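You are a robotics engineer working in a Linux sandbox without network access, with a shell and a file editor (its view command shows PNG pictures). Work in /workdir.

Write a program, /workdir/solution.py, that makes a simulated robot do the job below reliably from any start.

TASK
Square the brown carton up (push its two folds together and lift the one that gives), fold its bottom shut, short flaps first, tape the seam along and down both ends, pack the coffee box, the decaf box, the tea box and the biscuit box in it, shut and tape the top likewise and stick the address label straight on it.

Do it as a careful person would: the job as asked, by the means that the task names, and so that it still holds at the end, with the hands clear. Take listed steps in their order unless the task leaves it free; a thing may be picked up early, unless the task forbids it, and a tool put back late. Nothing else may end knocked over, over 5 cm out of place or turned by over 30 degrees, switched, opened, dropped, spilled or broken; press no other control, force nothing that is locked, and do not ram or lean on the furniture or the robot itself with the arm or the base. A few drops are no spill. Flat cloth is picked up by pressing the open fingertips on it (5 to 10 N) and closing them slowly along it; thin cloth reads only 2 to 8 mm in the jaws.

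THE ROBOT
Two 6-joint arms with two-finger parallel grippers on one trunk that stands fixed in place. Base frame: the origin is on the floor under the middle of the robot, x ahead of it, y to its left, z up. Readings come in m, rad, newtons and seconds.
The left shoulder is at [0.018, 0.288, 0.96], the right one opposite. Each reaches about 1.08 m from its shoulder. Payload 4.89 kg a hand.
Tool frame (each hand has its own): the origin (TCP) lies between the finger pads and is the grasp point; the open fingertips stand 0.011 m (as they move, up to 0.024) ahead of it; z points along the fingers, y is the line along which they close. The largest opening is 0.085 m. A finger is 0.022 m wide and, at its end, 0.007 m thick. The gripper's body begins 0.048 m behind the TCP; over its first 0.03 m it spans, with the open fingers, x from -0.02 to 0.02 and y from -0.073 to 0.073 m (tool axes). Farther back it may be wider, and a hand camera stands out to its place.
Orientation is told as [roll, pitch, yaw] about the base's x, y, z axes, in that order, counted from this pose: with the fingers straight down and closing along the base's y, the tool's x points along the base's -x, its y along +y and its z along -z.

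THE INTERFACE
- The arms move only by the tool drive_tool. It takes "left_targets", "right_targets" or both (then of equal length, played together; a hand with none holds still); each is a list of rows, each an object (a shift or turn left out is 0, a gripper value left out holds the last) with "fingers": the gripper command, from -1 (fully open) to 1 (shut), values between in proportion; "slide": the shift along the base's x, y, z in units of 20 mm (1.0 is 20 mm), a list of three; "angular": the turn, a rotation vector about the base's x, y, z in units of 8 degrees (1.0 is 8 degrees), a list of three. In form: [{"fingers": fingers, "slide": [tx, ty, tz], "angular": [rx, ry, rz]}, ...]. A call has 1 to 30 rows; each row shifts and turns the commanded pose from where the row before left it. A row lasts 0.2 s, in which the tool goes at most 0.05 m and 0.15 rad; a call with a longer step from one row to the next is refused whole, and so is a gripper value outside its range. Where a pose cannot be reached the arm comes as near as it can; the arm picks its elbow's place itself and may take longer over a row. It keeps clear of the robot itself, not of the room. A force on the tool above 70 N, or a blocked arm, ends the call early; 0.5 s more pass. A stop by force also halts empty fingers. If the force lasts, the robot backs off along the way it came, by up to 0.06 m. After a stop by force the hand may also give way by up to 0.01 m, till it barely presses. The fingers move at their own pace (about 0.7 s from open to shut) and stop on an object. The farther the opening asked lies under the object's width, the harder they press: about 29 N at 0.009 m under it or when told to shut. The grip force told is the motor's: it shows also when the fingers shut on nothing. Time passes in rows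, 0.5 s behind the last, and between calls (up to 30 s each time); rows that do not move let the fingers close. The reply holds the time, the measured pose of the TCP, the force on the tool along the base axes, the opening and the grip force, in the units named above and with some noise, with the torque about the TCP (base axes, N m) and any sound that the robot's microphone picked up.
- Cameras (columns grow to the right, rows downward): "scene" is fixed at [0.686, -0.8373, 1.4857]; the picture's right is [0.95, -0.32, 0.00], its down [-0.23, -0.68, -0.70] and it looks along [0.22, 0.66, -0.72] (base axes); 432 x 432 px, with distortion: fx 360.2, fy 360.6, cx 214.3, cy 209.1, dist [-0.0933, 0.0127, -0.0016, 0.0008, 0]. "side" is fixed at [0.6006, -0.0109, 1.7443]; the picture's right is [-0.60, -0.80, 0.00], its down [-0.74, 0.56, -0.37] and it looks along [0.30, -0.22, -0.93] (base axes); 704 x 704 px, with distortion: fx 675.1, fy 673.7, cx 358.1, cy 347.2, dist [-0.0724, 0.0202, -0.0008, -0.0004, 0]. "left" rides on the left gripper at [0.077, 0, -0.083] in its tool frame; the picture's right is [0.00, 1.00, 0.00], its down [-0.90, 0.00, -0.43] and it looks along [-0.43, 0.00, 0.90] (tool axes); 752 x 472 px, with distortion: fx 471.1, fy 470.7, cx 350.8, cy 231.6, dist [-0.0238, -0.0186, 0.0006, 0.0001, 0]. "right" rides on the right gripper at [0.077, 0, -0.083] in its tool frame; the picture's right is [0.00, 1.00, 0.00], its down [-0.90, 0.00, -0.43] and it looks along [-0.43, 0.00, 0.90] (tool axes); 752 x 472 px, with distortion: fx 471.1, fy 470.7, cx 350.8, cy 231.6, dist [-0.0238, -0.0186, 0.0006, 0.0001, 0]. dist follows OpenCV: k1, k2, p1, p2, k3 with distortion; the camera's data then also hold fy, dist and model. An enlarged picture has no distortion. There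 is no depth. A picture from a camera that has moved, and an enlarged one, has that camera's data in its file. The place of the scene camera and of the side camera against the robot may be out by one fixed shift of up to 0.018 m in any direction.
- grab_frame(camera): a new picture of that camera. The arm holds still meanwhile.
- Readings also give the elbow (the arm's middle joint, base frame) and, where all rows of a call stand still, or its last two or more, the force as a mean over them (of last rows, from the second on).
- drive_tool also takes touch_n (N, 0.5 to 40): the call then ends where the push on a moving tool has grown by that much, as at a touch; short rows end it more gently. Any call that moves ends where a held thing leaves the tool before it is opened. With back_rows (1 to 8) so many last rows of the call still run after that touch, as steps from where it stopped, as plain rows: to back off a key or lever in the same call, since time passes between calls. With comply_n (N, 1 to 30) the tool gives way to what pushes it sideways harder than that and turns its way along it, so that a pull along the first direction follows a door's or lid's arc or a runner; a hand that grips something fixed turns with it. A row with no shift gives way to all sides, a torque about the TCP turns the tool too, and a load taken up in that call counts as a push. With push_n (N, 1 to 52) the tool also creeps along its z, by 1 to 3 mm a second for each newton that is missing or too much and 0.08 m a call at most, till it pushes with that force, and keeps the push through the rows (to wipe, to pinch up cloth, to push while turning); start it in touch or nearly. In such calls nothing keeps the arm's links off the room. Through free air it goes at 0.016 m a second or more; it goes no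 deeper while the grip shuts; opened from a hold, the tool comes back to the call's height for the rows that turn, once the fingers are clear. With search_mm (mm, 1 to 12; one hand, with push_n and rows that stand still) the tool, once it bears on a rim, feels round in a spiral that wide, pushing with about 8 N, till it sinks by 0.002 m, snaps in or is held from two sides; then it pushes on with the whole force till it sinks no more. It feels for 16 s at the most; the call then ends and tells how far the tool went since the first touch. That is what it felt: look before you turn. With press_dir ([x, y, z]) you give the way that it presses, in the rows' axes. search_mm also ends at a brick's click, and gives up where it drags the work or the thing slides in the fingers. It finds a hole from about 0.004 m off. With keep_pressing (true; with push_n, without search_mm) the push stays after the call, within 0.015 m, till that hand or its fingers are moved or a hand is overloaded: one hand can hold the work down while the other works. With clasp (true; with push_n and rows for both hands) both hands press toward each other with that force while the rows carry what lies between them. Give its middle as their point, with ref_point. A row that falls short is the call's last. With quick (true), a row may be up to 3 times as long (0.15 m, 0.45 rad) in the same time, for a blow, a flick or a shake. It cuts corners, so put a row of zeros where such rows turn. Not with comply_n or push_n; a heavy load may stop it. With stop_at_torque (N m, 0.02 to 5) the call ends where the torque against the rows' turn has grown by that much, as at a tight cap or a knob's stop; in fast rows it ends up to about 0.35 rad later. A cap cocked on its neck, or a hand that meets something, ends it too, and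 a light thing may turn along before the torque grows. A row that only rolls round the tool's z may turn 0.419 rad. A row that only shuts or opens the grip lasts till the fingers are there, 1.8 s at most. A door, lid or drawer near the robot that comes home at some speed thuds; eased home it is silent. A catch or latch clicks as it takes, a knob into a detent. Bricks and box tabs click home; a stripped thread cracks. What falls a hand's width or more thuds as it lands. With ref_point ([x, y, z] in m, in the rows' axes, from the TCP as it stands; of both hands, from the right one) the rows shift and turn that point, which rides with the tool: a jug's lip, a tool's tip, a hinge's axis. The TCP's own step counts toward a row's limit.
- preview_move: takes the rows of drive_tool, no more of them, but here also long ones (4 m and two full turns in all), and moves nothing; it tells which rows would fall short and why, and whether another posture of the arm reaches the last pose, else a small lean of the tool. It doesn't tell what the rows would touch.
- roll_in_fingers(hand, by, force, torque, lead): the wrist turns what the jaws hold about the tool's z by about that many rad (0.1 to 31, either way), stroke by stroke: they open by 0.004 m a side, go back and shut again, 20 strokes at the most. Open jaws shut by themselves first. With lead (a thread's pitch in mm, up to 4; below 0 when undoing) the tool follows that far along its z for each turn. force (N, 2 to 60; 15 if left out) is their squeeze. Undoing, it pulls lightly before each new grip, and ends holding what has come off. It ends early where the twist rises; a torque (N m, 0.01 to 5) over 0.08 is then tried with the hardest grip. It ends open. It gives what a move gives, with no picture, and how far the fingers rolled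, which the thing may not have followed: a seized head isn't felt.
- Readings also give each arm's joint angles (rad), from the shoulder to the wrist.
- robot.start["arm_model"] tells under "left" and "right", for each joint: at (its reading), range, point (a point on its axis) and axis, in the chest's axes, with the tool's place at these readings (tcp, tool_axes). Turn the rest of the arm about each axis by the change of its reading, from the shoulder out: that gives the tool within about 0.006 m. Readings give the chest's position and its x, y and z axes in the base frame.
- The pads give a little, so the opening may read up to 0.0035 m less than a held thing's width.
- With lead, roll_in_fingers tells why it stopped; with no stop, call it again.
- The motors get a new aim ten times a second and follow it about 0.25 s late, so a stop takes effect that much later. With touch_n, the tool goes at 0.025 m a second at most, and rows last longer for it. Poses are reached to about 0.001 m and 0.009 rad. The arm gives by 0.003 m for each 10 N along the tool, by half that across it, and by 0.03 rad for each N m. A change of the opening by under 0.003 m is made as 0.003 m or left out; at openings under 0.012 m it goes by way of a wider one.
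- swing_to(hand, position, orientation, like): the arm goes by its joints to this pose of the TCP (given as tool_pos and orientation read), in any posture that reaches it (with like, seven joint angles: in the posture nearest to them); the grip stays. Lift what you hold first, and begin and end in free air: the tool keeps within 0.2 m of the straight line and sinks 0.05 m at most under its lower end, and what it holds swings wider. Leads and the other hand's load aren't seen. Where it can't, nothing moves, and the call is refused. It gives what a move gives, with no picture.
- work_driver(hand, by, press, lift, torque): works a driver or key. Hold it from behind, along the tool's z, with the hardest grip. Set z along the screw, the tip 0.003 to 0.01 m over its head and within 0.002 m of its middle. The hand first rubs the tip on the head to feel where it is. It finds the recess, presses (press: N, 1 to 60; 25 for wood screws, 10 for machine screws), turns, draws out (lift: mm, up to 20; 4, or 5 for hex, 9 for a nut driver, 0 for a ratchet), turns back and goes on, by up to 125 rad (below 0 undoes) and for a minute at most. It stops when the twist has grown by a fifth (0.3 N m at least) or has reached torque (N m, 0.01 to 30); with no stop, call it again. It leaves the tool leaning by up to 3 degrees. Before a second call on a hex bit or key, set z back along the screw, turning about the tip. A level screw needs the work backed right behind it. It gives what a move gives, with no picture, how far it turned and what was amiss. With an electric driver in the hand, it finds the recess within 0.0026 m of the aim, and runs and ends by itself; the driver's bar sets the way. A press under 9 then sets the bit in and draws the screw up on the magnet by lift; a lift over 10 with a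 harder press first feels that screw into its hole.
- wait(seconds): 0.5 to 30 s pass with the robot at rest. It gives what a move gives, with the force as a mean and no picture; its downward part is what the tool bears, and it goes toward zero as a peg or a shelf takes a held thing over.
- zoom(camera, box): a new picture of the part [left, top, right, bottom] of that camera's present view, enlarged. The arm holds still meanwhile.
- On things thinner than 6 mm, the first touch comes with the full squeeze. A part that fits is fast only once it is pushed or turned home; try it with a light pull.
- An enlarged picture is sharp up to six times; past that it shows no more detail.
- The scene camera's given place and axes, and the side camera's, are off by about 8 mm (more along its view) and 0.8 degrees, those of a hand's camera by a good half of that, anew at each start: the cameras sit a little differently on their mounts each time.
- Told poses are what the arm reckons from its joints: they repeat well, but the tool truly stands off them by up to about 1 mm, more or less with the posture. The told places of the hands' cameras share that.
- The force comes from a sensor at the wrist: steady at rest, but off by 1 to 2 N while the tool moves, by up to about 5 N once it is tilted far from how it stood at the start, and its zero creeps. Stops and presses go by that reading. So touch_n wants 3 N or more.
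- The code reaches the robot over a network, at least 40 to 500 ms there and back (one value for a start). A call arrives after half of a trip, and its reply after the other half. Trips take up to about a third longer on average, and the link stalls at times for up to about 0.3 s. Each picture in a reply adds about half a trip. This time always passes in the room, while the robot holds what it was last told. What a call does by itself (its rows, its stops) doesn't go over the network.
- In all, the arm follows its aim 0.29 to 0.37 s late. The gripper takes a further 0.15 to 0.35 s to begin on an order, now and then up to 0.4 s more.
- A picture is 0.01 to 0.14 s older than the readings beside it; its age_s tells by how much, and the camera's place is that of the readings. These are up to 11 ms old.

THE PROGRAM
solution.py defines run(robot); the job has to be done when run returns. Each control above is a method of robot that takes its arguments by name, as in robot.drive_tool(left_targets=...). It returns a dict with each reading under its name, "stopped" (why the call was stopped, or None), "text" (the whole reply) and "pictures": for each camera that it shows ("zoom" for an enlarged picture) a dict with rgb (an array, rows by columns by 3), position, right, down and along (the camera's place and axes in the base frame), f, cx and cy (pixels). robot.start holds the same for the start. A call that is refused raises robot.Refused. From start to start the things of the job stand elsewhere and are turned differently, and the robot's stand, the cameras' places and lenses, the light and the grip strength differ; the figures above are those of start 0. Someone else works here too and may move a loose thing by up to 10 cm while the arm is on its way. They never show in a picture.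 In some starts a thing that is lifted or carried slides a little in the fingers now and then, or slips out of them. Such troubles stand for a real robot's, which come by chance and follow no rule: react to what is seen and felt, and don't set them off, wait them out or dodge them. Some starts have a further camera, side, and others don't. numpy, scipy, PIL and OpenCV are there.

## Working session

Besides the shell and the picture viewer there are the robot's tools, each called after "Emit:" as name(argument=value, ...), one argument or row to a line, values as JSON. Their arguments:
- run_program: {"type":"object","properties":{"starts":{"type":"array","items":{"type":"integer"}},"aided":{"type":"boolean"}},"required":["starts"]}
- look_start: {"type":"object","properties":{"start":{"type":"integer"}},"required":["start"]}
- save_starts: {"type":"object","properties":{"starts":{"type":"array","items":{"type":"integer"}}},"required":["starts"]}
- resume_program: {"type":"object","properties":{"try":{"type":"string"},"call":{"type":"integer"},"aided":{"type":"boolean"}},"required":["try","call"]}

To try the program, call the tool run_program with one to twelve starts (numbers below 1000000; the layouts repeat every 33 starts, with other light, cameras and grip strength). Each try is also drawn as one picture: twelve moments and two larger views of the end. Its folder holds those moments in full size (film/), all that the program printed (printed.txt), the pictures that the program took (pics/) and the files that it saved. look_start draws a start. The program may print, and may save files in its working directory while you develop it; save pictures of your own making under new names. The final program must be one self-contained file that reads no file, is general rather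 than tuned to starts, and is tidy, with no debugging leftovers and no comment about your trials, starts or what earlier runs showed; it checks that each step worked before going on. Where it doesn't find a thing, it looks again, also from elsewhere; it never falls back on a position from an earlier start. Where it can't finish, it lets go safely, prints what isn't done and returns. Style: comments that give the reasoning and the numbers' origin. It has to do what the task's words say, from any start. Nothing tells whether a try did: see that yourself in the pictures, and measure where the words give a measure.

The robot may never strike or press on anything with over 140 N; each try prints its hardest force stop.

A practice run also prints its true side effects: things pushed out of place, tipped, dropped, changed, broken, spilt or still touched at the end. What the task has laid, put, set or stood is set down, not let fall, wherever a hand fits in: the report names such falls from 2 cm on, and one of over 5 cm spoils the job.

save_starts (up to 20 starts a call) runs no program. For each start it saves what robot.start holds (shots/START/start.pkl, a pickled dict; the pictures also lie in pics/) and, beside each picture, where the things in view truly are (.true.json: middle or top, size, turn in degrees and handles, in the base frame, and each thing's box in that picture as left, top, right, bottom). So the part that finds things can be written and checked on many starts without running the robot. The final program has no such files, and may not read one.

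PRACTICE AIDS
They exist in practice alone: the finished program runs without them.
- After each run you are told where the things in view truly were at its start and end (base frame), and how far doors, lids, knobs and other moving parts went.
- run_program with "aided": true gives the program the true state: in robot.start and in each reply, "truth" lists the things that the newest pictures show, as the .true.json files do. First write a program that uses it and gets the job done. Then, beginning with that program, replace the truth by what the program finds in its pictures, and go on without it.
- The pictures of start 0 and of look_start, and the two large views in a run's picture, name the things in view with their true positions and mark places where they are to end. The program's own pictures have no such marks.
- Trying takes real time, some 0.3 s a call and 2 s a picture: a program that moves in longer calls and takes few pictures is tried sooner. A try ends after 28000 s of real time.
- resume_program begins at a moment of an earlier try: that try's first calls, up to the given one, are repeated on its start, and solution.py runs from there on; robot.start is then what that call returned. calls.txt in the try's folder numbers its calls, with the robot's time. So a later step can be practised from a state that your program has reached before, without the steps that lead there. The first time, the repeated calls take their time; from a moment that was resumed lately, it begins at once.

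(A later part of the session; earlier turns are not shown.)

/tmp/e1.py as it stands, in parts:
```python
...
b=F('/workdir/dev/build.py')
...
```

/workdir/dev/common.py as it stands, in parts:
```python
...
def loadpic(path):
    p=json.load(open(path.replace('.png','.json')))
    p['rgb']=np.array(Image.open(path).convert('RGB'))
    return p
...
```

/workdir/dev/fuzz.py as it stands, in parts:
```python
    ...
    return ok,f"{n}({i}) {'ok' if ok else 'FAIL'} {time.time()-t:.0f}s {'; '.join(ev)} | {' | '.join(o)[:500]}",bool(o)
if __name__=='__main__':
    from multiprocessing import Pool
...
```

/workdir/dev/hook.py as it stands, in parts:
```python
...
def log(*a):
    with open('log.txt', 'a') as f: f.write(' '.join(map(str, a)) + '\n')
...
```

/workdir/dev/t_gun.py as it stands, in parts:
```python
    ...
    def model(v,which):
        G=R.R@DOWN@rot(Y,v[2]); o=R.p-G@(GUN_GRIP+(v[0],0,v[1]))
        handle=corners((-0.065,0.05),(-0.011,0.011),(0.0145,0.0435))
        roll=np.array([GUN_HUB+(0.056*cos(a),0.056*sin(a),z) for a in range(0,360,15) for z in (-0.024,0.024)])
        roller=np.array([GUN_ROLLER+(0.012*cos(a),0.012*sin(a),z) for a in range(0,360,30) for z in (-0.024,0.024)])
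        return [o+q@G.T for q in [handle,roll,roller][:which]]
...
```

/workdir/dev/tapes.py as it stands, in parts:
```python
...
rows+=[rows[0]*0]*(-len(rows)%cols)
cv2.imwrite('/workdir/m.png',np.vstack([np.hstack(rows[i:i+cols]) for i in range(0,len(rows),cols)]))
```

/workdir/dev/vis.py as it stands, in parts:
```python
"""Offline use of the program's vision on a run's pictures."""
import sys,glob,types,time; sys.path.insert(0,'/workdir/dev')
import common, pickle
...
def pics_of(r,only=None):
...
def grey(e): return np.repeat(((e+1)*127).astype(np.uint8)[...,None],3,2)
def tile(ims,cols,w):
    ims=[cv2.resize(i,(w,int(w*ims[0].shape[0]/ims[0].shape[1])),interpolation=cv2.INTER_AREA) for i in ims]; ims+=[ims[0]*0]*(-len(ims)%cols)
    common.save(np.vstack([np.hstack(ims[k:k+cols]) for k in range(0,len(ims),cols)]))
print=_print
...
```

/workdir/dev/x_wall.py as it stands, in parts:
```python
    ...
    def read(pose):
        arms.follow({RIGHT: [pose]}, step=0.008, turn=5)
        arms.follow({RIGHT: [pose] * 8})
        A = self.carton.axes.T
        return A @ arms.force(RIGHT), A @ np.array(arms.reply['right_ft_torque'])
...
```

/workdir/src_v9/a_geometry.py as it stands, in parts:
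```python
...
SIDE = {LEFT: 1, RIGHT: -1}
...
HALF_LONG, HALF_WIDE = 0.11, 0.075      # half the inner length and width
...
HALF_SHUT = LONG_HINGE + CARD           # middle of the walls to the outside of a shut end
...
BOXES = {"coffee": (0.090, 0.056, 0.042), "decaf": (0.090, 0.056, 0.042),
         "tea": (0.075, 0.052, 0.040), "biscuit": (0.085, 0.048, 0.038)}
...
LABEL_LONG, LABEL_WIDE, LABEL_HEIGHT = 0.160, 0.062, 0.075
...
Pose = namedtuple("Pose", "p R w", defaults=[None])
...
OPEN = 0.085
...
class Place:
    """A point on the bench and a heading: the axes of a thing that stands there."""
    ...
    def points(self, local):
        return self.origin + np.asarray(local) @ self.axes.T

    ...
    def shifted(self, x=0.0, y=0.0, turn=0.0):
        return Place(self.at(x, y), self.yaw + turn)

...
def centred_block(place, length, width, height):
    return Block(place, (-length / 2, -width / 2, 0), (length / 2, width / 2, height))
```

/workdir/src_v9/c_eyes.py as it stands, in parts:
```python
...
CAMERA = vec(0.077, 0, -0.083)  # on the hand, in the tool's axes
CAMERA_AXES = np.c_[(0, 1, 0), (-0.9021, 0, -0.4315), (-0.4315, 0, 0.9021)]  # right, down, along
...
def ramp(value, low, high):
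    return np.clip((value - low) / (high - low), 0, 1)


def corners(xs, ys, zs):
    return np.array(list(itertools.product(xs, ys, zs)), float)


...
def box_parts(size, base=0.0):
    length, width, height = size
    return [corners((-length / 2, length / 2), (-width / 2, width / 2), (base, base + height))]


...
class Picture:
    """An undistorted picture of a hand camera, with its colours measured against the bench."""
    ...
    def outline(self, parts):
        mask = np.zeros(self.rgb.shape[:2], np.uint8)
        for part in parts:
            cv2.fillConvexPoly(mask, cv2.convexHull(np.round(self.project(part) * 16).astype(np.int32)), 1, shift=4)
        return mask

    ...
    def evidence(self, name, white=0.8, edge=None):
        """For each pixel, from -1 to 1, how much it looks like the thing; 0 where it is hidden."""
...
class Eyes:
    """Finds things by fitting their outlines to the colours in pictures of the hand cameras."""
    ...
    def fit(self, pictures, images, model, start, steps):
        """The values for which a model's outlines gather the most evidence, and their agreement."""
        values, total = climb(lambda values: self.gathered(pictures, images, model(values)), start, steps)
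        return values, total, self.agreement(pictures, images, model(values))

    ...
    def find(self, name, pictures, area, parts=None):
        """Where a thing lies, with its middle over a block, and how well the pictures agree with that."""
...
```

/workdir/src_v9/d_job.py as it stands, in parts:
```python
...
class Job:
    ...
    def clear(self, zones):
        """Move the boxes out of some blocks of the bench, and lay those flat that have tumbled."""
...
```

```bash
cd /workdir && sed -n 205,320p src/c_eyes.py; cat runs/069_start438/pics/263_left.json | tr -d ' \n' | cut -c1-900
```

```text
            if name in BOXES:  # each has a white band, and its top can glare
                like = np.maximum(like, white * self.white())
            elif name == "carton":  # the floor is as dark a brown as its inside, but only shows before the bench's edge
                like *= np.maximum(ramp(self.light, -1.3, -0.9), 0 if edge is None else self.beyond(edge))
        return ((2 * like - 1) * self.clear).astype(np.float32)


def level_grid(xs, ys, z):
    return np.stack([*np.meshgrid(xs, ys, indexing="ij"), np.full((len(xs), len(ys)), z)], axis=-1)


class Eyes:
    """Finds things by fitting their outlines to the colours in pictures of the hand cameras."""

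    CELL = 0.004
    XS, YS = np.arange(0.3, 1.25, CELL), np.arange(-1.1, 0.75, CELL)  # all that the arms can reach

    def __init__(self, robot):
        self.robot, self.height = robot, BENCH_GUESS
        self.mounts = {hand: np.zeros(6) for hand in HANDS}

    def picture(self, hand, pose, balls):
        return Picture(hand, self.robot.grab_frame(camera=hand)["pictures"][hand], self.mounts[hand], pose, balls)

    def calibrate(self, pictures):
        """Find how the cameras really sit: rays to the same bit of print have to meet."""
        cell = 0.0008
        grid = level_grid(np.arange(0.5, 1.2, cell), np.arange(-0.5, 0.5, cell), self.height + 0.04)
        sift, features = cv2.SIFT_create(contrastThreshold=0.02), []
        for picture in pictures:  # seen from straight above, the print looks alike in all of them
            seen = cv2.erode(picture.sample(picture.clear.astype(np.uint8), grid), np.ones((15, 15)))
            keys, looks = sift.detectAndCompute(picture.sample(cv2.cvtColor(picture.rgb, cv2.COLOR_RGB2GRAY), grid), seen)
            points = grid[0, 0] + np.array([(key.pt[1], key.pt[0], 0) for key in keys]).reshape(-1, 3) * cell
            features.append((picture, points, looks))
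        pairs = []
        for (first, points, looks), (second, other_points, other_looks) in itertools.combinations(features, 2):
            if len(points) > 1 and len(other_points) > 1:
                matches = [(best.queryIdx, best.trainIdx) for best, rival in cv2.BFMatcher().knnMatch(looks, other_looks, 2)
                           if best.distance < 0.8 * rival.distance
                           and np.linalg.norm(points[best.queryIdx] - other_points[best.trainIdx]) < 0.08]
                if matches:
                    own, others = np.array(matches).T
                    pairs.append((first, first.project(points[own]), second, second.project(other_points[others])))

        def misses(mounts):
            """By how many half millimetres the rays miss, and how far the mounts are off in usual errors."""
            self.mounts = dict(zip(HANDS, mounts.reshape(2, 6) * np.repeat((0.004, 0.007), 3)))
            for picture in pictures:
                picture.remount(self.mounts[picture.hand])
            gaps = []
            for first, pixels, second, other_pixels in pairs:
                across = np.cross(first.rays(pixels), second.rays(other_pixels))
                gaps.append(across @ (second.position - first.position) / (np.linalg.norm(across, axis=1) + 1e-6) / 0.0005)
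            return np.concatenate([*gaps, mounts])

        mounts = np.zeros(12)
        for tolerance in (10, 3, 1):
            mounts = least_squares(misses, mounts, loss="cauchy", f_scale=tolerance).x
        return int(np.sum(np.abs(misses(mounts)[:-12]) < 2))

    def top_view(self, pictures, images, height):
        """The mean of some images over a level plane; 0 where none of them shows it."""
        grid = level_grid(self.XS, self.YS, self.height + height)
        views = sum(picture.sample(picture.clear.astype(np.float32), grid) for picture in pictures)
        return sum(picture.sample(image, grid) for picture, image in zip(pictures, images)) / np.maximum(views, 1)

    def bench(self, pictures):
        """The bench as a block that stands on its near edge, or None."""
        view = self.top_view(pictures, [picture.evidence("bench") for picture in pictures], 0) > 0.3
        rows = view.mean(axis=1)
        edge = int(np.argmax(rows > 0.35 * rows.max()))
        columns = np.flatnonzero(view[edge + 2:edge + 60].mean(axis=0) > 0.4)
        if len(columns) < 100:
            return None
        return Block(Place((self.XS[edge], 0, self.height), 0), (0, self.YS[columns[0]], -0.04), (0.8, self.YS[columns[-1]], 0))

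    def agreement(self, pictures, images, parts):
        """How well an outline is filled with its colour and how little spills over it, from -1 to 1."""
        inside, around = [], []
        for picture, image in zip(pictures, images):
            mask = picture.outline(parts)
            inside.append(image[(mask > 0) & picture.clear])
            around.append(image[(cv2.dilate(mask, np.ones((17, 17))) > cv2.dilate(mask, np.ones((5, 5)))) & picture.clear])
        inside, around = np.concatenate(inside), np.concatenate(around)
        return float(inside.mean() - around.mean()) / 2 if min(len(inside), len(around)) > 300 else -1.0

    def gathered(self, pictures, images, parts):
        """The sum of the evidence within an outline."""
        masks = (picture.outline(parts) for picture in pictures)
        return sum(cv2.mean(image, mask)[0] * cv2.countNonZero(mask) for image, mask in zip(images, masks))

    def fit(self, pictures, images, model, start, steps):
        """The values for which a model's outlines gather the most evidence, and their agreement."""
        values, total = climb(lambda values: self.gathered(pictures, images, model(values)), start, steps)
        return values, total, self.agreement(pictures, images, model(values))

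    def place(self, values):
        return Place((values[0], values[1], self.height), values[2])

    def is_no_paper(self, name, pictures, place, parts):
        """Whether a fit is more than a corner of the instruction sheet, which is as white as the label or a glaring box.

        The label has the feeder on both sides, which is darker than the bench by a quarter or more.
        A box shows its own colour over at least a tenth of its outline. Half of either is asked for.
        """
        def within(images, outline):
            return np.concatenate([image[(picture.outline(map(place.points, outline)) > 0) & picture.clear]
                                   for picture, image in zip(pictures, images)])

        if name == "label":
            flanks = (within([picture.light for picture in pictures],
                             [corners((-0.03, 0.05), (side * 0.038, side * 0.05), [LABEL_HEIGHT])]) for side in (1, -1))
            return all(np.sum(light < -0.14) > 0.5 * len(light) for light in flanks)
        colour = within([picture.evidence(name, white=0) for picture in pictures], parts)
        return np.sum(colour > 0) > 0.05 * len(colour)

{"position":[0.8009,0.1168,1.0108],"right":[0.9822,0.1878,0.0015],"down":[0.1687,-0.8863,0.4313],"along":[0.0824,-0.4234,-0.9022],"f":471.1,"cx":350.8,"cy":231.6,"fy":470.7,"dist":[-0.0238,-0.0186,0.0006,0.0001,0],"model":"radial","age_s":0.1}
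```

```bash
cd /workdir && cat dev/vis.py | head -30; cat > dev/glare.py <<'EOF'
import sys,json; sys.path.insert(0,'/workdir/dev')
from vis import *
def load(f):
    d=common.loadpic(f); hand='left' if 'left' in f else 'right'
    R=np.c_[d['right'],d['down'],d['along']]@CAMERA_AXES.T
    return Picture(hand,d,np.zeros(6),Pose(np.array(d['position'])-R@CAMERA,R,OPEN),[])
if __name__=='__main__':
    e=Eyes(None); ims=[]
    for k in ['263_left','272_left','281_left','289_left','448_left']:
        p=load(f'/workdir/runs/069_start438/pics/{k}.png'); l,w,h=BOXES['tea']
        area=centred_block(Place((0.813,0.031,0.74),0),0.25,0.25,0)
        print(k,[(np.round(pl.origin[:2],3).tolist(),round(pl.yaw),round(a,2)) for pl,a in (e.find('tea',[p],area,box_parts(s)) for s in ((l,w,h),(l,h,w),(w,h,l)))], round(float(np.percentile(p.light[p.clear],99.7)),2))
        ev=p.evidence('tea'); ims.append(np.vstack([p.rgb[60:300,220:450,::-1],np.dstack([((ev[60:300,220:450]+1)*127).astype(np.uint8)]*3)]))
    cv2.imwrite('/workdir/m.png',np.hstack(ims))
    p=load('/workdir/runs/069_start438/pics/263_left.png')
    for y in (135,150,170,190,220,250): print([ (int(p.hue[y,x]),round(float(p.chroma[y,x]),2),round(float(p.light[y,x]),2)) for x in (290,315,335,350,375)])
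EOF
python3 dev/glare.py
```

```text
"""Offline use of the program's vision on a run's pictures."""
import sys,glob,types,time; sys.path.insert(0,'/workdir/dev')
import common, pickle
src=''.join(open(f).read() for f in sorted(glob.glob('/workdir/src/[a-z]_*.py')))
exec(compile(src+open('/workdir/dev/hook.py').read(),'src','exec'))
def pics_of(r,only=None):
    d=common.run(r); T=pickle.load(open(d+'/truths.pkl','rb')); files=[f for f in sorted(glob.glob(d+'/pics/*.png')) if not f.split('/')[-1].startswith('000')]
    out={}
    for (n,t),f in zip(T.items(),files):
        if t["cam"] not in HANDS or (only and not only(n,t)): continue
        try: st=pickle.loads(t['job'])
        except Exception:
            class U(pickle.Unpickler):
                def find_class(s,m,nm): return (lambda *a:a) and type('S',(),{'__new__':lambda c,*a:a}) if nm=='Shape' else super().find_class(m,nm)
            import io; st=U(io.BytesIO(t['job'])).load()
        A=st['arms']; h=OTHER[t['cam']]; balls=arm_balls(h,A['aim'][h])
        mount=st['eyes']['mounts'][t['cam']] if 'mounts' in st['eyes'] else np.zeros(6)
        p=Picture(t['cam'],common.loadpic(f),mount,A['aim'][t['cam']],balls); p.truth=t['truth']; p.where=t['where']; p.st=st; p.n=n; out[n]=p
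    return out
def overlay(p,parts,col=(255,0,255),im=None):
    im=p.rgb.copy() if im is None else im
    c,_=cv2.findContours(p.outline(parts),cv2.RETR_LIST,cv2.CHAIN_APPROX_NONE); cv2.drawContours(im,c,-1,col,1); return im
def grey(e): return np.repeat(((e+1)*127).astype(np.uint8)[...,None],3,2)
def tile(ims,cols,w):
    ims=[cv2.resize(i,(w,int(w*ims[0].shape[0]/ims[0].shape[1])),interpolation=cv2.INTER_AREA) for i in ims]; ims+=[ims[0]*0]*(-len(ims)%cols)
    common.save(np.vstack([np.hstack(ims[k:k+cols]) for k in range(0,len(ims),cols)]))
print=_print
def err(p,t,period=180): return 'None' if p is None else '?' if t is None else '%.1f,%.1f,%.1f'%(*(p.origin-t.origin)[:2]*1000,wrap(p.yaw-t.yaw,period))
263_left [([0.81, 0.027], -78, 0.54), ([0.808, 0.03], -84, 0.34), ([0.808, 0.034], -77, 0.16)] 0.73
272_left [([0.811, 0.027], -78, 0.56), ([0.812, 0.032], -76, 0.32), ([0.813, 0.028], 13, 0.31)] 0.74
281_left [([0.81, 0.027], -77, 0.54), ([0.812, 0.031], -76, 0.27), ([0.809, 0.039], -8, 0.11)] 0.76
289_left [([0.811, 0.027], -77, 0.56), ([0.814, 0.032], -76, 0.39), ([0.811, 0.038], -78, 0.26)] 0.77
448_left [([0.811, 0.026], -77, 0.58), ([0.814, 0.032], -74, 0.37), ([0.811, 0.037], -78, 0.26)] 0.77
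[(15, 0.67, 0.42), (3, 0.25, 0.72), (7, 0.51, 0.47), (22, 1.23, -0.03), (28, 1.91, -0.28)]
[(15, 0.63, 0.49), (3, 0.2, 0.75), (4, 0.31, 0.67), (9, 0.58, 0.38), (18, 1.01, 0.1)]
[(17, 0.69, 0.47), (11, 0.33, 0.68), (-3, 0.17, 0.75), (11, 0.5, 0.52), (16, 0.82, 0.25)]
[(20, 0.86, 0.4), (5, 0.27, 0.71), (12, 0.53, 0.52), (11, 0.58, 0.47), (17, 0.83, 0.29)]
[(26, 1.26, 0.27), (16, 0.65, 0.44), (16, 0.7, 0.42), (21, 0.97, 0.29), (23, 1.13, 0.23)]
[(25, 1.06, 0.18), (9, 0.36, 0.65), (13, 0.48, 0.59), (27, 1.47, 0.15), (29, 1.59, 0.12)]
```

View /workdir/m.png

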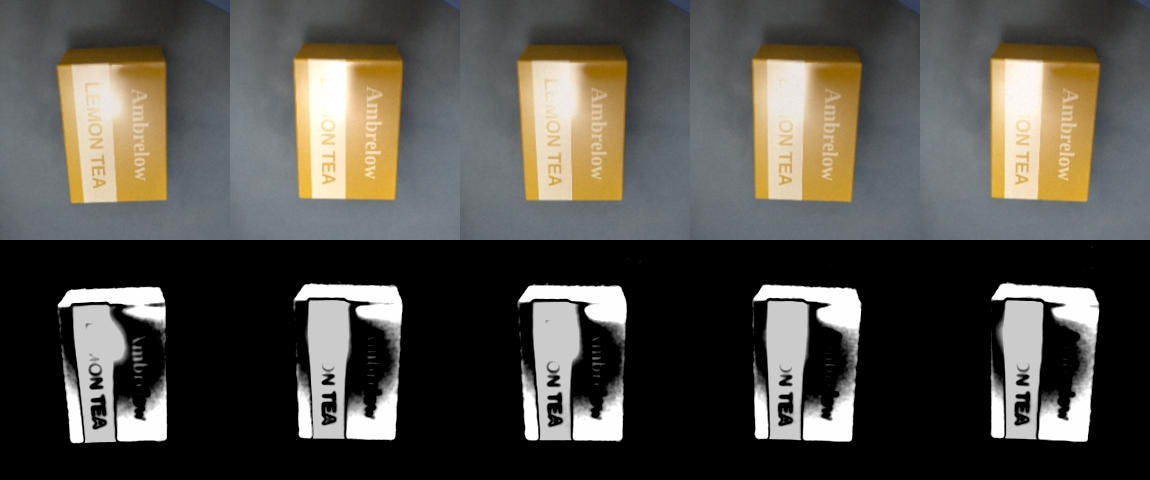

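```bash
cd /workdir; python3 - <<'EOF'
import glob,re,collections,numpy as np
A=collections.defaultdict(list)
for f in sorted(glob.glob('runs/0[4-6]*/log.txt')):
    if int(f[5:8])<48: continue
    last=''; grp=[]
    def flush():
        if grp: A[('box',last)].append((max(g for g in grp),f[5:-8]))
        grp.clear()
    for l in open(f):
        if l.startswith('['):
            flush()
            m=re.search(r'PIC \w+ (\S+?):',l)
            if m: last=m.group(1)
        m=re.match(r'\s+find (coffee|decaf|tea|biscuit) \(.*?\) (?:err \S+|\?) (\S+)',l)
        if m and 'take_box' in last and 'search' not in last: grp.append(float(m.group(2)))
        m=re.match(r'\s+find label \(.*?\) (?:err \S+|\?) (\S+)',l)
        if m: A[('findlabel',last)].append((float(m.group(1)),f[5:-8]))
        m=re.match(r'\s+label (?:None|\(.*?\)) (\S+) true',l)
        if m: A[('label',last)].append((float(m.group(1)),f[5:-8]))
        m=re.match(r'\s+gun_grasp (\w+) \(?(?:np.float\d+\()?(-?[\d.]+)',l)
        if m: A[('gun_grasp',last)].append((float(m.group(2)),f[5:-8]))
for k,v in A.items():
    v.sort(); print(k,len(v),'median',round(v[len(v)//2][0],2),[(round(a,2),b) for a,b in v[:6]])
EOF
sed -n 383,436p src/c_eyes.py; sed -n 137,212p src/d_job.py
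```

```text
('findlabel', 'overview>look') 67 median 0.83 [(0.72, '048_start33'), (0.73, '057_start99'), (0.73, '067_start99'), (0.77, '048_start65'), (0.78, '064_start107'), (0.78, '066_start404')]
('box', 'move_box>take_box') 155 median 0.86 [(0.33, '055_start64'), (0.45, '055_start64'), (0.46, '055_start64'), (0.47, '055_start64'), (0.47, '055_start64'), (0.47, '055_start64')]
('box', 'pack>take_box') 252 median 0.86 [(0.7, '048_start65'), (0.7, '057_start114'), (0.71, '055_start42'), (0.71, '055_start63'), (0.71, '067_start42'), (0.71, '067_start56')]
('findlabel', 'take_label>look') 12 median 0.82 [(0.78, '048_start33'), (0.79, '048_start33'), (0.81, '048_start52'), (0.81, '048_start55'), (0.81, '048_start62'), (0.82, '048_start38')]
('label', 'see_label>look') 102 median 0.79 [(0.53, '048_start62'), (0.56, '057_start114'), (0.59, '059_start226'), (0.6, '057_start123'), (0.61, '048_start38'), (0.63, '055_start64')]
('findlabel', 'find_label>look') 48 median 0.84 [(0.55, '057_start117'), (0.57, '057_start117'), (0.78, '059_start218'), (0.78, '059_start225'), (0.79, '055_start63'), (0.8, '067_start404')]
                return shape._replace(shear=float(np.clip(values[3], 10, 135))) if shear else shape

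            values, _, agreement = self.fit(
                pictures, images, lambda values: [self.place(values).points(part) for part in sheared(values).parts()],
                (*guess.origin[:2], guess.yaw, *shear), (0.012, 0.012, 4, 12)[:3 + len(shear)])
            fits.append((agreement, self.place(values), sheared(values)))
        agreement, place, shape = max(fits, key=lambda fit: fit[0])
        self.last = agreement
        return (place, shape) if agreement > SEEN else None

    def gun_grasp(self, picture, pose):
        """How a hand at a pose holds the gun, as its pose in the gun's axes, or None."""
        def grasp(values):
            return Pose(GUN_GRIP + (values[0], 0, values[1]), rot(Y, -values[2]) @ DOWN, 0.0)

        def fitted(name, parts, start, steps):
            return self.fit([picture], [picture.evidence(name)], lambda values: [
                (part - grasp(values).p) @ grasp(values).R @ pose.R.T + pose.p for part in parts], start, steps)

        # The roll and the handle together give the droop, and the handle's end the slide along it.
        values, _, agreement = max((fitted("gun and tape", [HANDLE, ROLL], (0, 0, droop), (0, 0.004, 4))
                                    for droop in (0, 12, 24)), key=lambda fit: fit[1])
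        values = fitted("gun", [HANDLE], values, (0.004, 0, 0))[0]
        self.last = values * (1000, 1000, 1), agreement
        return grasp(values) if agreement > SEEN else None

    def taped(self, pictures, place, top):
        """Whether tape lies along the seam and down both ends, given a picture of each end.

        Tape is redder than card by a tenth, or less blue where the red is overexposed. So the
        middle 24 mm of the strip's 48 are compared with the card on both sides of it.
        """
        across = np.r_[span(-0.012, 0.012, 0.002), span(-0.06, -0.04, 0.002), span(0.04, 0.06, 0.002)]
        middle = np.abs(across) < 0.02
        for picture in pictures:
            side = SIDE[picture.hand]
            stations = ([(side * y, top) for y in span(0, HALF_LONG - 0.012, 0.01)]
                        + [(side * (HALF_LONG + CARD), top - drop) for drop in (0.018, 0.026, 0.034)])
            grid = place.points([[(x, y, z) for x in across] for y, z in stations])
            red, green, blue = np.log(picture.sample(picture.rgb, grid) + 8.0).transpose(2, 0, 1)
            contrast = np.max([shade[:, middle].mean(axis=1) - shade[:, ~middle].mean(axis=1)
                               for shade in (red - green, (red - blue) / 3)], axis=0)
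            self.last = contrast
            if contrast.min() < 0.035:
                return False
        return True

    def label(self, picture, guess, parts):
        """Where the label is, near a guess and given its parts in the guess's axes, or None."""
        values, _, agreement = self.fit([picture], [picture.evidence("label")],
                                        lambda values: [guess.shifted(*values).points(part) for part in parts],
                                        (0, 0, 0), (0.006, 0.006, 4))
        self.last = agreement
        return guess.shifted(*values) if agreement > 0.5 else None
        """Three pictures from high up, which together show the bench from end to end."""
        return [self.look(hand, vec(0.56 + shift, y + SIDE[hand] * shift, 1.3 - shift), vec(0.8 + shift, at + SIDE[hand] * shift, BENCH_GUESS))
                for hand, y, at in ((LEFT, 0.15, 0.15), (RIGHT, -0.42, -0.42), (RIGHT, -0.42, -0.72))]

    def survey(self):
        # Views of the same things with the hand turned far both ways show how its camera really sits.
        pictures = [self.look(hand, vec(x, SIDE[hand] * y, 1.16), vec(0.85, 0, BENCH_GUESS), SIDE[hand] * spin)
                    for hand in HANDS for x, y, spin in ((0.64, 0.34, -65), (0.56, -0.06, 50))]
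        pictures += self.overview()
        self.eyes.calibrate(pictures)
        self.take_stock(pictures)
        # Everything is seen from above, so its place depends on the bench's height: feel for that.
        on_bench = next((tip_at(place.origin, DOWN, 0.0) for place in self.free_places(0.06, 0.12, self.carton.origin)
                         if place.yaw == 0 and in_reach(LEFT, Pose(place.at(z=0.11), DOWN), 0.025)), None)
        if on_bench is None:
            raise Trouble("no bare bit of the bench is in reach")
        self.travel(LEFT, moved(on_bench, Z * 0.06), room=0.12)
        lower = self.arms.feel(LEFT, on_bench, -Z, within=0.03)
        self.arms.go(LEFT, moved(on_bench, Z * 0.08))
        if lower is None or lower < -0.03:
            raise Trouble("the bench is not where it seemed to be")
        if abs(lower) > 0.002:
            self.eyes.height -= lower
            self.take_stock(pictures)
        self.gun_home = self.gun

    def take_stock(self, pictures):
        for shift in OVERVIEWS:
            if shift:
                pictures += self.overview(shift)
            bench = self.eyes.bench(pictures)
            if bench is None:
                continue
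            found = {name: self.eyes.find(name, pictures, bench) for name in PARTS}
            if all(agreement > SEEN for _, agreement in found.values()):
                self.bench, self.shape = bench, Shape("flat")
                self.carton, self.gun, self.label = (found[name][0] for name in ("carton", "gun", "label"))
                self.boxes = {name: Box(found[name][0], size) for name, size in BOXES.items()}
                return
        raise Trouble("the bench, with everything for the job on it, is not to be seen")

    def views(self, picture, point):
        """A close picture and the bench round a point in it; then, for as long as is needed, views of all the bench."""
        yield [picture], centred_block(Place(point, 0), 0.3, 0.3, 0)
        for shift in OVERVIEWS:
            yield self.overview(shift), self.bench

    def find_label(self):
        """Look for the label, in the end from right above it."""
        for _ in range(3):
            hand, before = LEFT if self.label.origin[1] > -0.05 else RIGHT, self.label
            views = self.views(self.look(hand, before.at(-0.17, 0, 0.3), before.at(z=LABEL_HEIGHT)), before.origin)
            fits = (self.eyes.find("label", pictures, area) for pictures, area in views)
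            self.label = next((place for place, agreement in fits if agreement > SEEN), before)
            if self.label is before:
                break
            if self.label.near(before, 0.03, 15):
                return
        raise Trouble("the label is not to be seen")

    def find_gun(self):
        """Look for the gun, in the end from right above it, and see that it lies on a side. Tells whether on the wrong one."""
        for _ in range(7):
            below = Place(self.gun.at(0.05), 0)
            views = self.views(self.look(RIGHT, below.at(-0.1, 0, 0.33), below.at(0.03)), below.origin)
            found = next(filter(None, itertools.starmap(self.eyes.gun, views)), None)
            if found is None:
                break
            self.gun, lie = found
            if np.linalg.norm(self.gun.at(0.05) - below.origin) < 0.03:
                if lie in ("flat", "upturned"):
                    return lie == "upturned"
                self.topple_gun(lie)
        raise Trouble("the tape gun is not to be seen")

    def find_box(self, name, pictures, grounds):
```

```bash
cd /workdir && for r in 048_start62 057_start114 059_start226 057_start123 048_start38 055_start64; do echo $r; grep -B1 "^   label" runs/$r/log.txt | cut -c1-110; done; grep -B2 "find label" runs/057_start117/log.txt | cut -c1-120 | tail -14; python3 - <<'EOF'
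import glob,re
a=[];b=[]
for f in sorted(glob.glob('runs/0[4-6]*/log.txt')):
    if int(f[5:8])<48: continue
    v=[float(m.group(1)) for m in re.finditer(r'(?m)^\s+label (?:None|\(.*?\)) (\S+) true',open(f).read())]
    if len(v)==2: a.append(v[0]); b.append(v[1])
print(sorted(a)); print(sorted(b))
EOF
```

```text
048_start62
[406] PIC right see_label>look:956
   label ('[-5 -2 0]', -3.5) 0.53 true ('[-5 -11 138]', -4.1)
--
[424] PIC right see_label>look:956
   label ('[2 -2 0]', 2.0) 0.69 true ('[2 -2 105]', 1.9)
057_start114
[384] PIC right see_label>look:1009
   label ('[-1 -1 0]', -1.0) 0.56 true ('[-1 -9 138]', -1.1)
--
[401] PIC right see_label>look:1009
   label ('[-1 -1 0]', -0.1) 0.79 true ('[1 -0 105]', -0.1)
059_start226
[338] PIC right see_label>look:1012
   label ('[-1 -2 0]', -0.5) 0.59 true ('[-0 -11 138]', -0.9)
--
[355] PIC right see_label>look:1012
   label ('[0 -3 0]', 0.0) 0.81 true ('[1 -2 105]', 0.1)
057_start123
[358] PIC right see_label>look:1009
   label ('[-2 10 0]', -0.5) 0.6 true ('[-2 -10 138]', -0.9)
--
[375] PIC right see_label>look:1009
   label ('[-1 -3 0]', -0.2) 0.83 true ('[0 -0 105]', 0.1)
048_start38
[349] PIC right see_label>look:956
   label ('[1 15 0]', -0.6) 0.61 true ('[0 -9 138]', -0.8)
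--
[367] PIC right see_label>look:956
   label ('[0 2 0]', 0.5) 0.79 true ('[-0 1 105]', 0.2)
055_start64
[977] PIC right see_label>look:976
   label ('[2 18 0]', 1.0) 0.63 true ('[-1 -7 138]', -0.2)
--
[994] PIC right see_label>look:976
   label ('[-3 5 0]', -0.2) 0.76 true ('[-5 3 105]', -0.2)
[362] PIC left find_label>look:1009
   find label (1.054 -0.031 -15.1) err 136,-140,-13.1 0.85 
--
[370] t1068 look>travel:985 L[910 26 994]e[0 -1 0]F[0 1 -0]w84.8
[371] PIC left find_label>look:1009
   find label (1.081 -0.039 -9.5) err 163,-148,-7.5 0.57 
--
[379] t1094 look>travel:985 L[933 7 993]e[-1 -1 -1]F[-0 0 0]w84.8
[380] PIC left find_label>look:1009
   find label (1.086 -0.040 -6.5) err 168,-149,-4.5 0.55 
--
[385] t1105 look>travel:985 R[629 -468 1224]e[-0 -1 0]F[1 -0 -3]w85.2
[386] PIC right overview>look:1009
   find label (0.918 0.110 -2.5) err 0,1,-0.5 0.86 
[0.53, 0.56, 0.59, 0.6, 0.61, 0.63, 0.64, 0.66, 0.68, 0.69, 0.69, 0.69, 0.7, 0.71, 0.71, 0.72, 0.72, 0.73, 0.73, 0.73, 0.73, 0.74, 0.74, 0.74, 0.74, 0.75, 0.75, 0.75, 0.75, 0.75, 0.75, 0.75, 0.76, 0.76, 0.76, 0.76, 0.76, 0.76, 0.76, 0.76, 0.76, 0.77, 0.77, 0.78, 0.78, 0.78, 0.78, 0.79, 0.79, 0.79, 0.8]
[0.69, 0.76, 0.79, 0.79, 0.81, 0.81, 0.81, 0.81, 0.81, 0.81, 0.82, 0.82, 0.83, 0.83, 0.83, 0.83, 0.83, 0.83, 0.84, 0.84, 0.84, 0.84, 0.84, 0.85, 0.85, 0.85, 0.85, 0.85, 0.85, 0.85, 0.85, 0.85, 0.85, 0.85, 0.85, 0.85, 0.85, 0.86, 0.86, 0.86, 0.86, 0.86, 0.86, 0.87, 0.87, 0.87, 0.87, 0.88, 0.89, 0.9, 0.9]
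```

```bash
cd /workdir && cat > dev/infing.py <<'EOF'
import sys; sys.path.insert(0,'/workdir/dev')
from vis import *
ims=[]
for r in sys.argv[1:]:
    P=pics_of(r,lambda n,t:'see_label' in t['where']); p=list(P.values())[0]
    ims+=[p.rgb[:,120:600].copy(),grey(p.evidence('label'))[:,120:600].copy()]
tile(ims,6,280)
EOF
python3 dev/infing.py 048_start62 057_start114 059_start226 057_start123 048_start38 055_start64 2>&1 | tail -3; grep -n "def save" -A4 dev/common.py
```

```text
56:def save(im,name='m'): Image.fromarray(im).save(f'/workdir/{name}.png')
```

View /workdir/m.png

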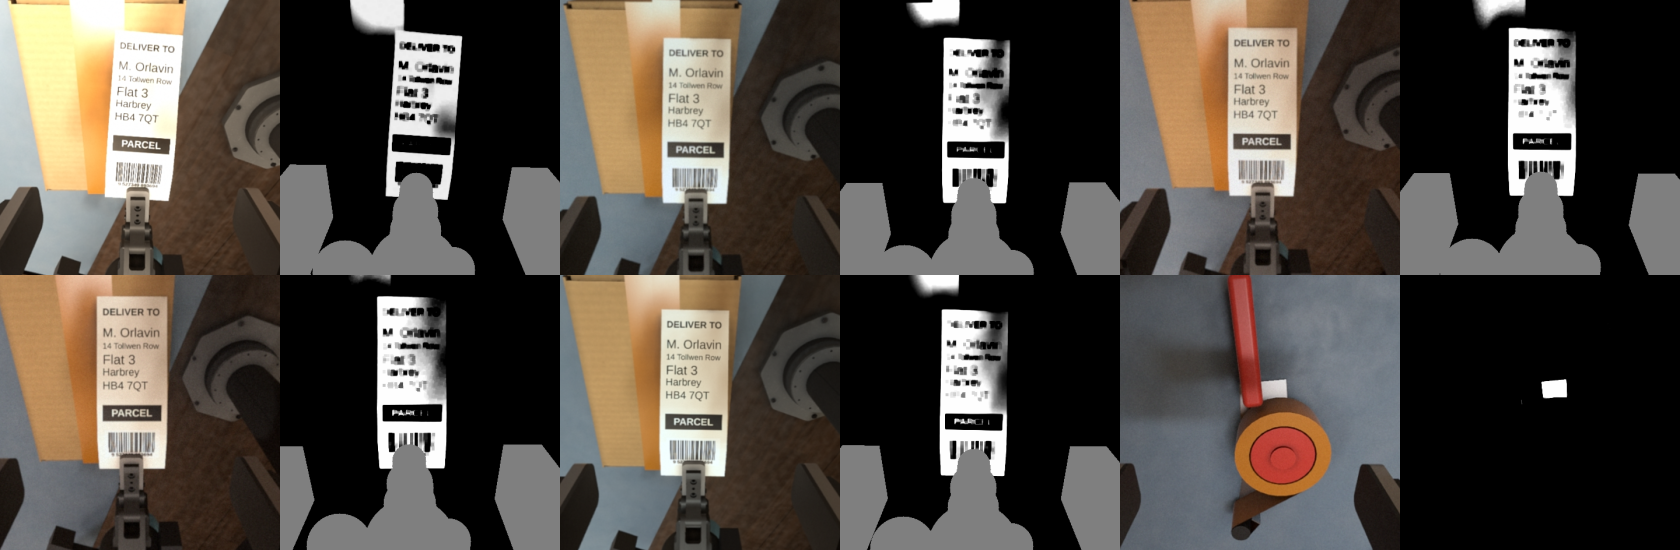

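```bash
cd /workdir && python3 - <<'EOF'
import glob,re
rows=[]
for f in sorted(glob.glob('runs/0[4-6]*/log.txt')):
    if int(f[5:8])<48: continue
    v=re.findall(r"(?m)^\s+label \('\[(.*?)\]', (\S+)\) (\S+) true \('\[(.*?)\]', (\S+)\)",open(f).read())
    if len(v)==2: rows.append((float(v[0][4]),float(v[0][1]),float(v[1][4]),float(v[1][1]),v[0][0],v[0][3],v[1][3],f[5:-8]))
for r in sorted(rows):
    if abs(r[0])>0.9 or abs(r[2])>0.7: print('in fingers true %.1f seen %.1f -> final true %.1f seen %.1f | %s | %s | %s | %s'%r)
print(len(rows))
EOF
for r in 069_start434 062_start404; do ls runs/$r/pics | grep png | tail -4 | tr '\n' ' '; done; sed -n '/see_label>look/,$p' runs/048_start62/log.txt | cut -c1-170 | head -24
```

```text
in fingers true -4.2 seen -4.2 -> final true 1.8 seen 2.1 | -2 2 0 | -4 -9 138 | 0 -1 105 | 048_start52
in fingers true -4.1 seen -4.5 -> final true 2.9 seen 3.1 | -4 -1 0 | -3 -10 138 | 3 -1 105 | 067_start404
in fingers true -4.1 seen -3.5 -> final true 1.9 seen 2.0 | -5 -2 0 | -5 -11 138 | 2 -2 105 | 048_start62
in fingers true -3.0 seen -3.8 -> final true 2.0 seen 2.0 | -4 -5 0 | -3 -12 138 | 2 -3 105 | 057_start131
in fingers true -1.9 seen -2.0 -> final true 1.1 seen 1.1 | -3 -4 0 | -2 -10 138 | 1 -2 105 | 048_start50
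in fingers true -1.9 seen -1.8 -> final true 1.1 seen 0.6 | -1 1 0 | -2 -8 137 | -1 2 105 | 055_start47
in fingers true -1.8 seen -2.5 -> final true 1.2 seen 1.8 | -3 -0 0 | -2 -10 138 | 1 -1 105 | 063_start404
in fingers true -1.1 seen -1.0 -> final true -0.1 seen -0.1 | -1 -1 0 | -1 -9 138 | 1 -0 105 | 057_start114
in fingers true -0.8 seen -0.6 -> final true -0.8 seen -0.6 | -0 0 0 | 0 -9 138 | -0 -0 105 | 055_start63
in fingers true -0.8 seen -0.1 -> final true -0.8 seen 0.0 | 1 4 0 | 1 -6 138 | -0 3 105 | 059_start223
in fingers true -0.1 seen -1.0 -> final true 0.9 seen 0.1 | -2 -4 0 | -2 -11 138 | 0 -1 105 | 067_start131
in fingers true 0.0 seen 0.2 -> final true -1.0 seen -0.5 | 1 1 0 | 0 -7 138 | -0 3 105 | 055_start54
in fingers true 0.0 seen 0.5 -> final true -1.0 seen -0.6 | -1 0 0 | 0 -9 138 | 1 0 105 | 059_start221
in fingers true 0.2 seen 0.1 -> final true -0.8 seen -0.6 | -1 -6 0 | -2 -10 138 | -0 -1 105 | 059_start217
in fingers true 0.2 seen 0.4 -> final true -0.8 seen -0.9 | -0 -0 0 | -1 -7 138 | -1 2 105 | 059_start215
in fingers true 1.4 seen 0.5 -> final true 0.4 seen 0.1 | 0 1 0 | 1 -7 138 | 1 1 105 | 057_start117
in fingers true 1.8 seen 2.2 -> final true -1.2 seen -1.8 | 3 -3 0 | 3 -10 138 | -0 -1 105 | 067_start214
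51
419_right.png 421_left.png 429_right.png 447_right.png 508_right.png 510_left.png 519_right.png 538_right.png [406] PIC right see_label>look:956
   label ('[-5 -2 0]', -3.5) 0.53 true ('[-5 -11 138]', -4.1)
[407] t1150 carry_out>stick_labe:1761 L[716 -105 876]e[-1 1 0]F[-4 1 -1]w0.4
[408] t1152 stick_labe>travel:932 L[716 -105 876]e[-1 1 1]F[-4 1 -1]w0.4 R[744 -182 911]e[-0 1 -1]F[-0 -1 1]w30.1
[409] t1155 stick_labe>bear:349 L[716 -106 876]e[-1 1 1]F[-4 0 -1]w0.7 R[744 -181 872]e[-0 2 2]F[-2 -0 6]w30.1
[410] t1157 stick_labe>bear:349 L[716 -106 876]e[-1 1 1]F[-4 0 -1]w0.7 R[744 -181 872]e[0 2 3]F[-2 -0 9]w30.4
[411] t1159 stick_labe>bear:349 L[716 -106 876]e[-1 1 1]F[-4 0 -1]w0.7 R[744 -181 871]e[0 2 4]F[-3 -1 10]w30.4
[412] t1166 stick_labe>dab:1751 L[716 -106 876]e[-1 1 1]F[-4 1 -1]w0.4 R[769 -246 873]e[0 2 -1]F[-1 -0 0]w30.1
[413] t1167 stick_labe>dab:1751 L[716 -106 876]e[-1 1 1]F[-4 1 -1]w0.4 R[769 -246 879]e[0 2 -1]F[-1 -0 0]w30.1
[414] t1170 carry_out>stick_labe:1767 L[716 -106 875]e[-1 1 -1]F[-4 1 -5]w0.7 R[740 -170 872]e[-0 2 4]F[-2 -1 10]w30.4
[415] t1171 carry_out>stick_labe:1770 L[716 -106 877]e[-1 1 1]F[-4 1 -1]w12.8 R[740 -170 871]e[-0 3 3]F[-3 1 9]w30.4
[416] t1174 carry_out>stick_labe:1771 L[698 -68 876]e[-2 1 1]F[-4 1 -1]w12.8 R[740 -170 871]e[-0 3 3]F[-3 1 9]w30.4
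[417] t1177 carry_out>stick_labe:1772 L[660 14 933]e[-2 1 1]F[-4 1 -1]w12.8 R[740 -170 871]e[-0 3 3]F[-3 1 8]w30.4
[418] t1184 stick_labe>dab:1751 R[719 -117 873]e[-0 2 -1]F[-0 -1 0]w30.1
[419] t1185 stick_labe>dab:1751 R[719 -117 880]e[-0 2 -0]F[-1 -0 -1]w30.1
[420] t1192 stick_labe>dab:1751 R[744 -182 877]e[0 1 -1]F[-1 -1 -0]w46.1
[421] t1197 stick_labe>dab:1751 R[769 -247 878]e[-0 0 -0]F[-1 -1 -0]w46.1
[422] t1198 carry_out>stick_labe:1775 R[770 -247 928]e[0 0 -0]F[-1 -1 -0]w46.1
[423] t1200 look>travel:932 R[762 -221 1034]e[0 1 -1]F[-1 -1 -1]w84.8
[424] PIC right see_label>look:956
   label ('[2 -2 0]', 2.0) 0.69 true ('[2 -2 105]', 1.9)
[425] t1204 let_go:1802 L[652 32 1095]e[-2 0 0]F[-4 1 -2]w12.8
[426] t1207 let_go:1802 R[763 -224 1209]e[0 0 -1]F[-1 -1 -1]w84.8
[427] t1213 let_go>rest:937 L[478 420 1151]e[-2 1 1]F[0 -0 -1]w12.8
```

```bash
cd /workdir && cat > dev/infing2.py <<'EOF'
import sys,re; sys.path.insert(0,'/workdir/dev')
from vis import *
top,half=2*HALF_SHUT,LABEL_WIDE/2
cases=[]
for f in sorted(glob.glob('/workdir/runs/0[4-6]*/log.txt')):
    r=f.split('/')[-2]
    if int(r[:3])<48 or 'from' in r: continue
    txt=open(f).read()
    v=re.findall(r"(?m)^\s+label \('\[(.*?)\]', (\S+)\) (\S+) true \('\[(.*?)\]', (\S+)\)",txt)
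    if len(v)!=2 or '=== step 0' not in txt: continue
    P=list(pics_of(r,lambda n,t:'see_label' in t['where']).values())
    if len(P)!=2: continue
    seat=P[0].st['job']['carton'].shifted(-HALF_WIDE/2)
    if np.linalg.norm(P[0].position-seat.origin)>0.45 or np.linalg.norm(P[0].position[:2]-seat.origin[:2])>0.16: continue
    cases.append((r,P,seat,float(v[0][4]),float(v[1][4])))
print(len(cases))
e=Eyes(None)
def ev(p,k,lo,hi):
    t=max(0.25,np.percentile(p.light[p.clear],99.7))
    like=cv2.morphologyEx(ramp(p.light,lo*t,hi*t)*ramp(p.chroma,0.5,0.35),cv2.MORPH_CLOSE,np.ones((k,k)))
    return ((2*like-1)*p.clear).astype(np.float32)
for k,lo,hi in ((5,.4,.7),(11,.4,.7),(15,.4,.7),(21,.4,.7),(11,.2,.5),(15,.2,.5)):
    out=[]
    for r,P,seat,t0,t1 in cases:
        side=-SIDE[P[0].hand]; row=[]
        for p,parts,t in ((P[0],[np.array([(x,side*y,top+z) for x in (-half,half) for y,z in ((-0.079,0),(0.05,0.062))])],t0),(P[1],[corners((-half,half),(-LABEL_LONG/2,LABEL_LONG/2),[top])],t1)):
            im=ev(p,k,lo,hi); model=lambda values:[seat.shifted(*values).points(q) for q in parts]
            v,_,a=e.fit([p],[im],model,(0,0,0),(0.006,0.006,4)); row+=[a,v[2]-t]
            if p is P[0]:
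                im2=im.copy(); im2[(cv2.dilate(p.outline(model(v)),np.ones((25,25)))>0)&p.clear]=-1
                row.append(e.fit([p],[im2],model,(0,0,0),(0.006,0.006,4))[2])
        out.append(row)
    o=np.array(out); print(k,lo,hi,'in fingers: lowest',np.sort(o[:,0])[:4].round(2),'yaw err rms %.2f max %.1f'%(o[:,1].std(),abs(o[:,1]).max()),'absent max %.2f'%o[:,2].max(),'| stuck: lowest',np.sort(o[:,3])[:3].round(2),'yaw rms %.2f max %.1f'%(o[:,4].std(),abs(o[:,4]).max()))
EOF
time python3 dev/infing2.py 2>&1 | tail -9
```

```text
50
5 0.4 0.7 in fingers: lowest [0.51 0.56 0.59 0.6 ] yaw err rms 0.42 max 0.9 absent max 0.05 | stuck: lowest [0.69 0.79 0.79] yaw rms 0.38 max 0.9
11 0.4 0.7 in fingers: lowest [0.6  0.64 0.65 0.67] yaw err rms 0.42 max 0.9 absent max -1.00 | stuck: lowest [0.75 0.84 0.84] yaw rms 0.39 max 0.9
15 0.4 0.7 in fingers: lowest [0.63 0.67 0.68 0.7 ] yaw err rms 0.43 max 0.9 absent max -1.00 | stuck: lowest [0.75 0.86 0.86] yaw rms 0.40 max 0.9
21 0.4 0.7 in fingers: lowest [0.65 0.7  0.7  0.74] yaw err rms 0.45 max 1.2 absent max -1.00 | stuck: lowest [0.79 0.88 0.89] yaw rms 0.39 max 0.9
11 0.2 0.5 in fingers: lowest [0.72 0.8  0.82 0.83] yaw err rms 0.34 max 0.9 absent max -1.00 | stuck: lowest [0.79 0.88 0.89] yaw rms 0.35 max 0.8
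15 0.2 0.5 in fingers: lowest [0.76 0.8  0.82 0.84] yaw err rms 0.34 max 0.9 absent max -1.00 | stuck: lowest [0.81 0.89 0.9 ] yaw rms 0.36 max 0.8
real	0m30.287s
user	0m26.870s
sys	0m0.904s
```

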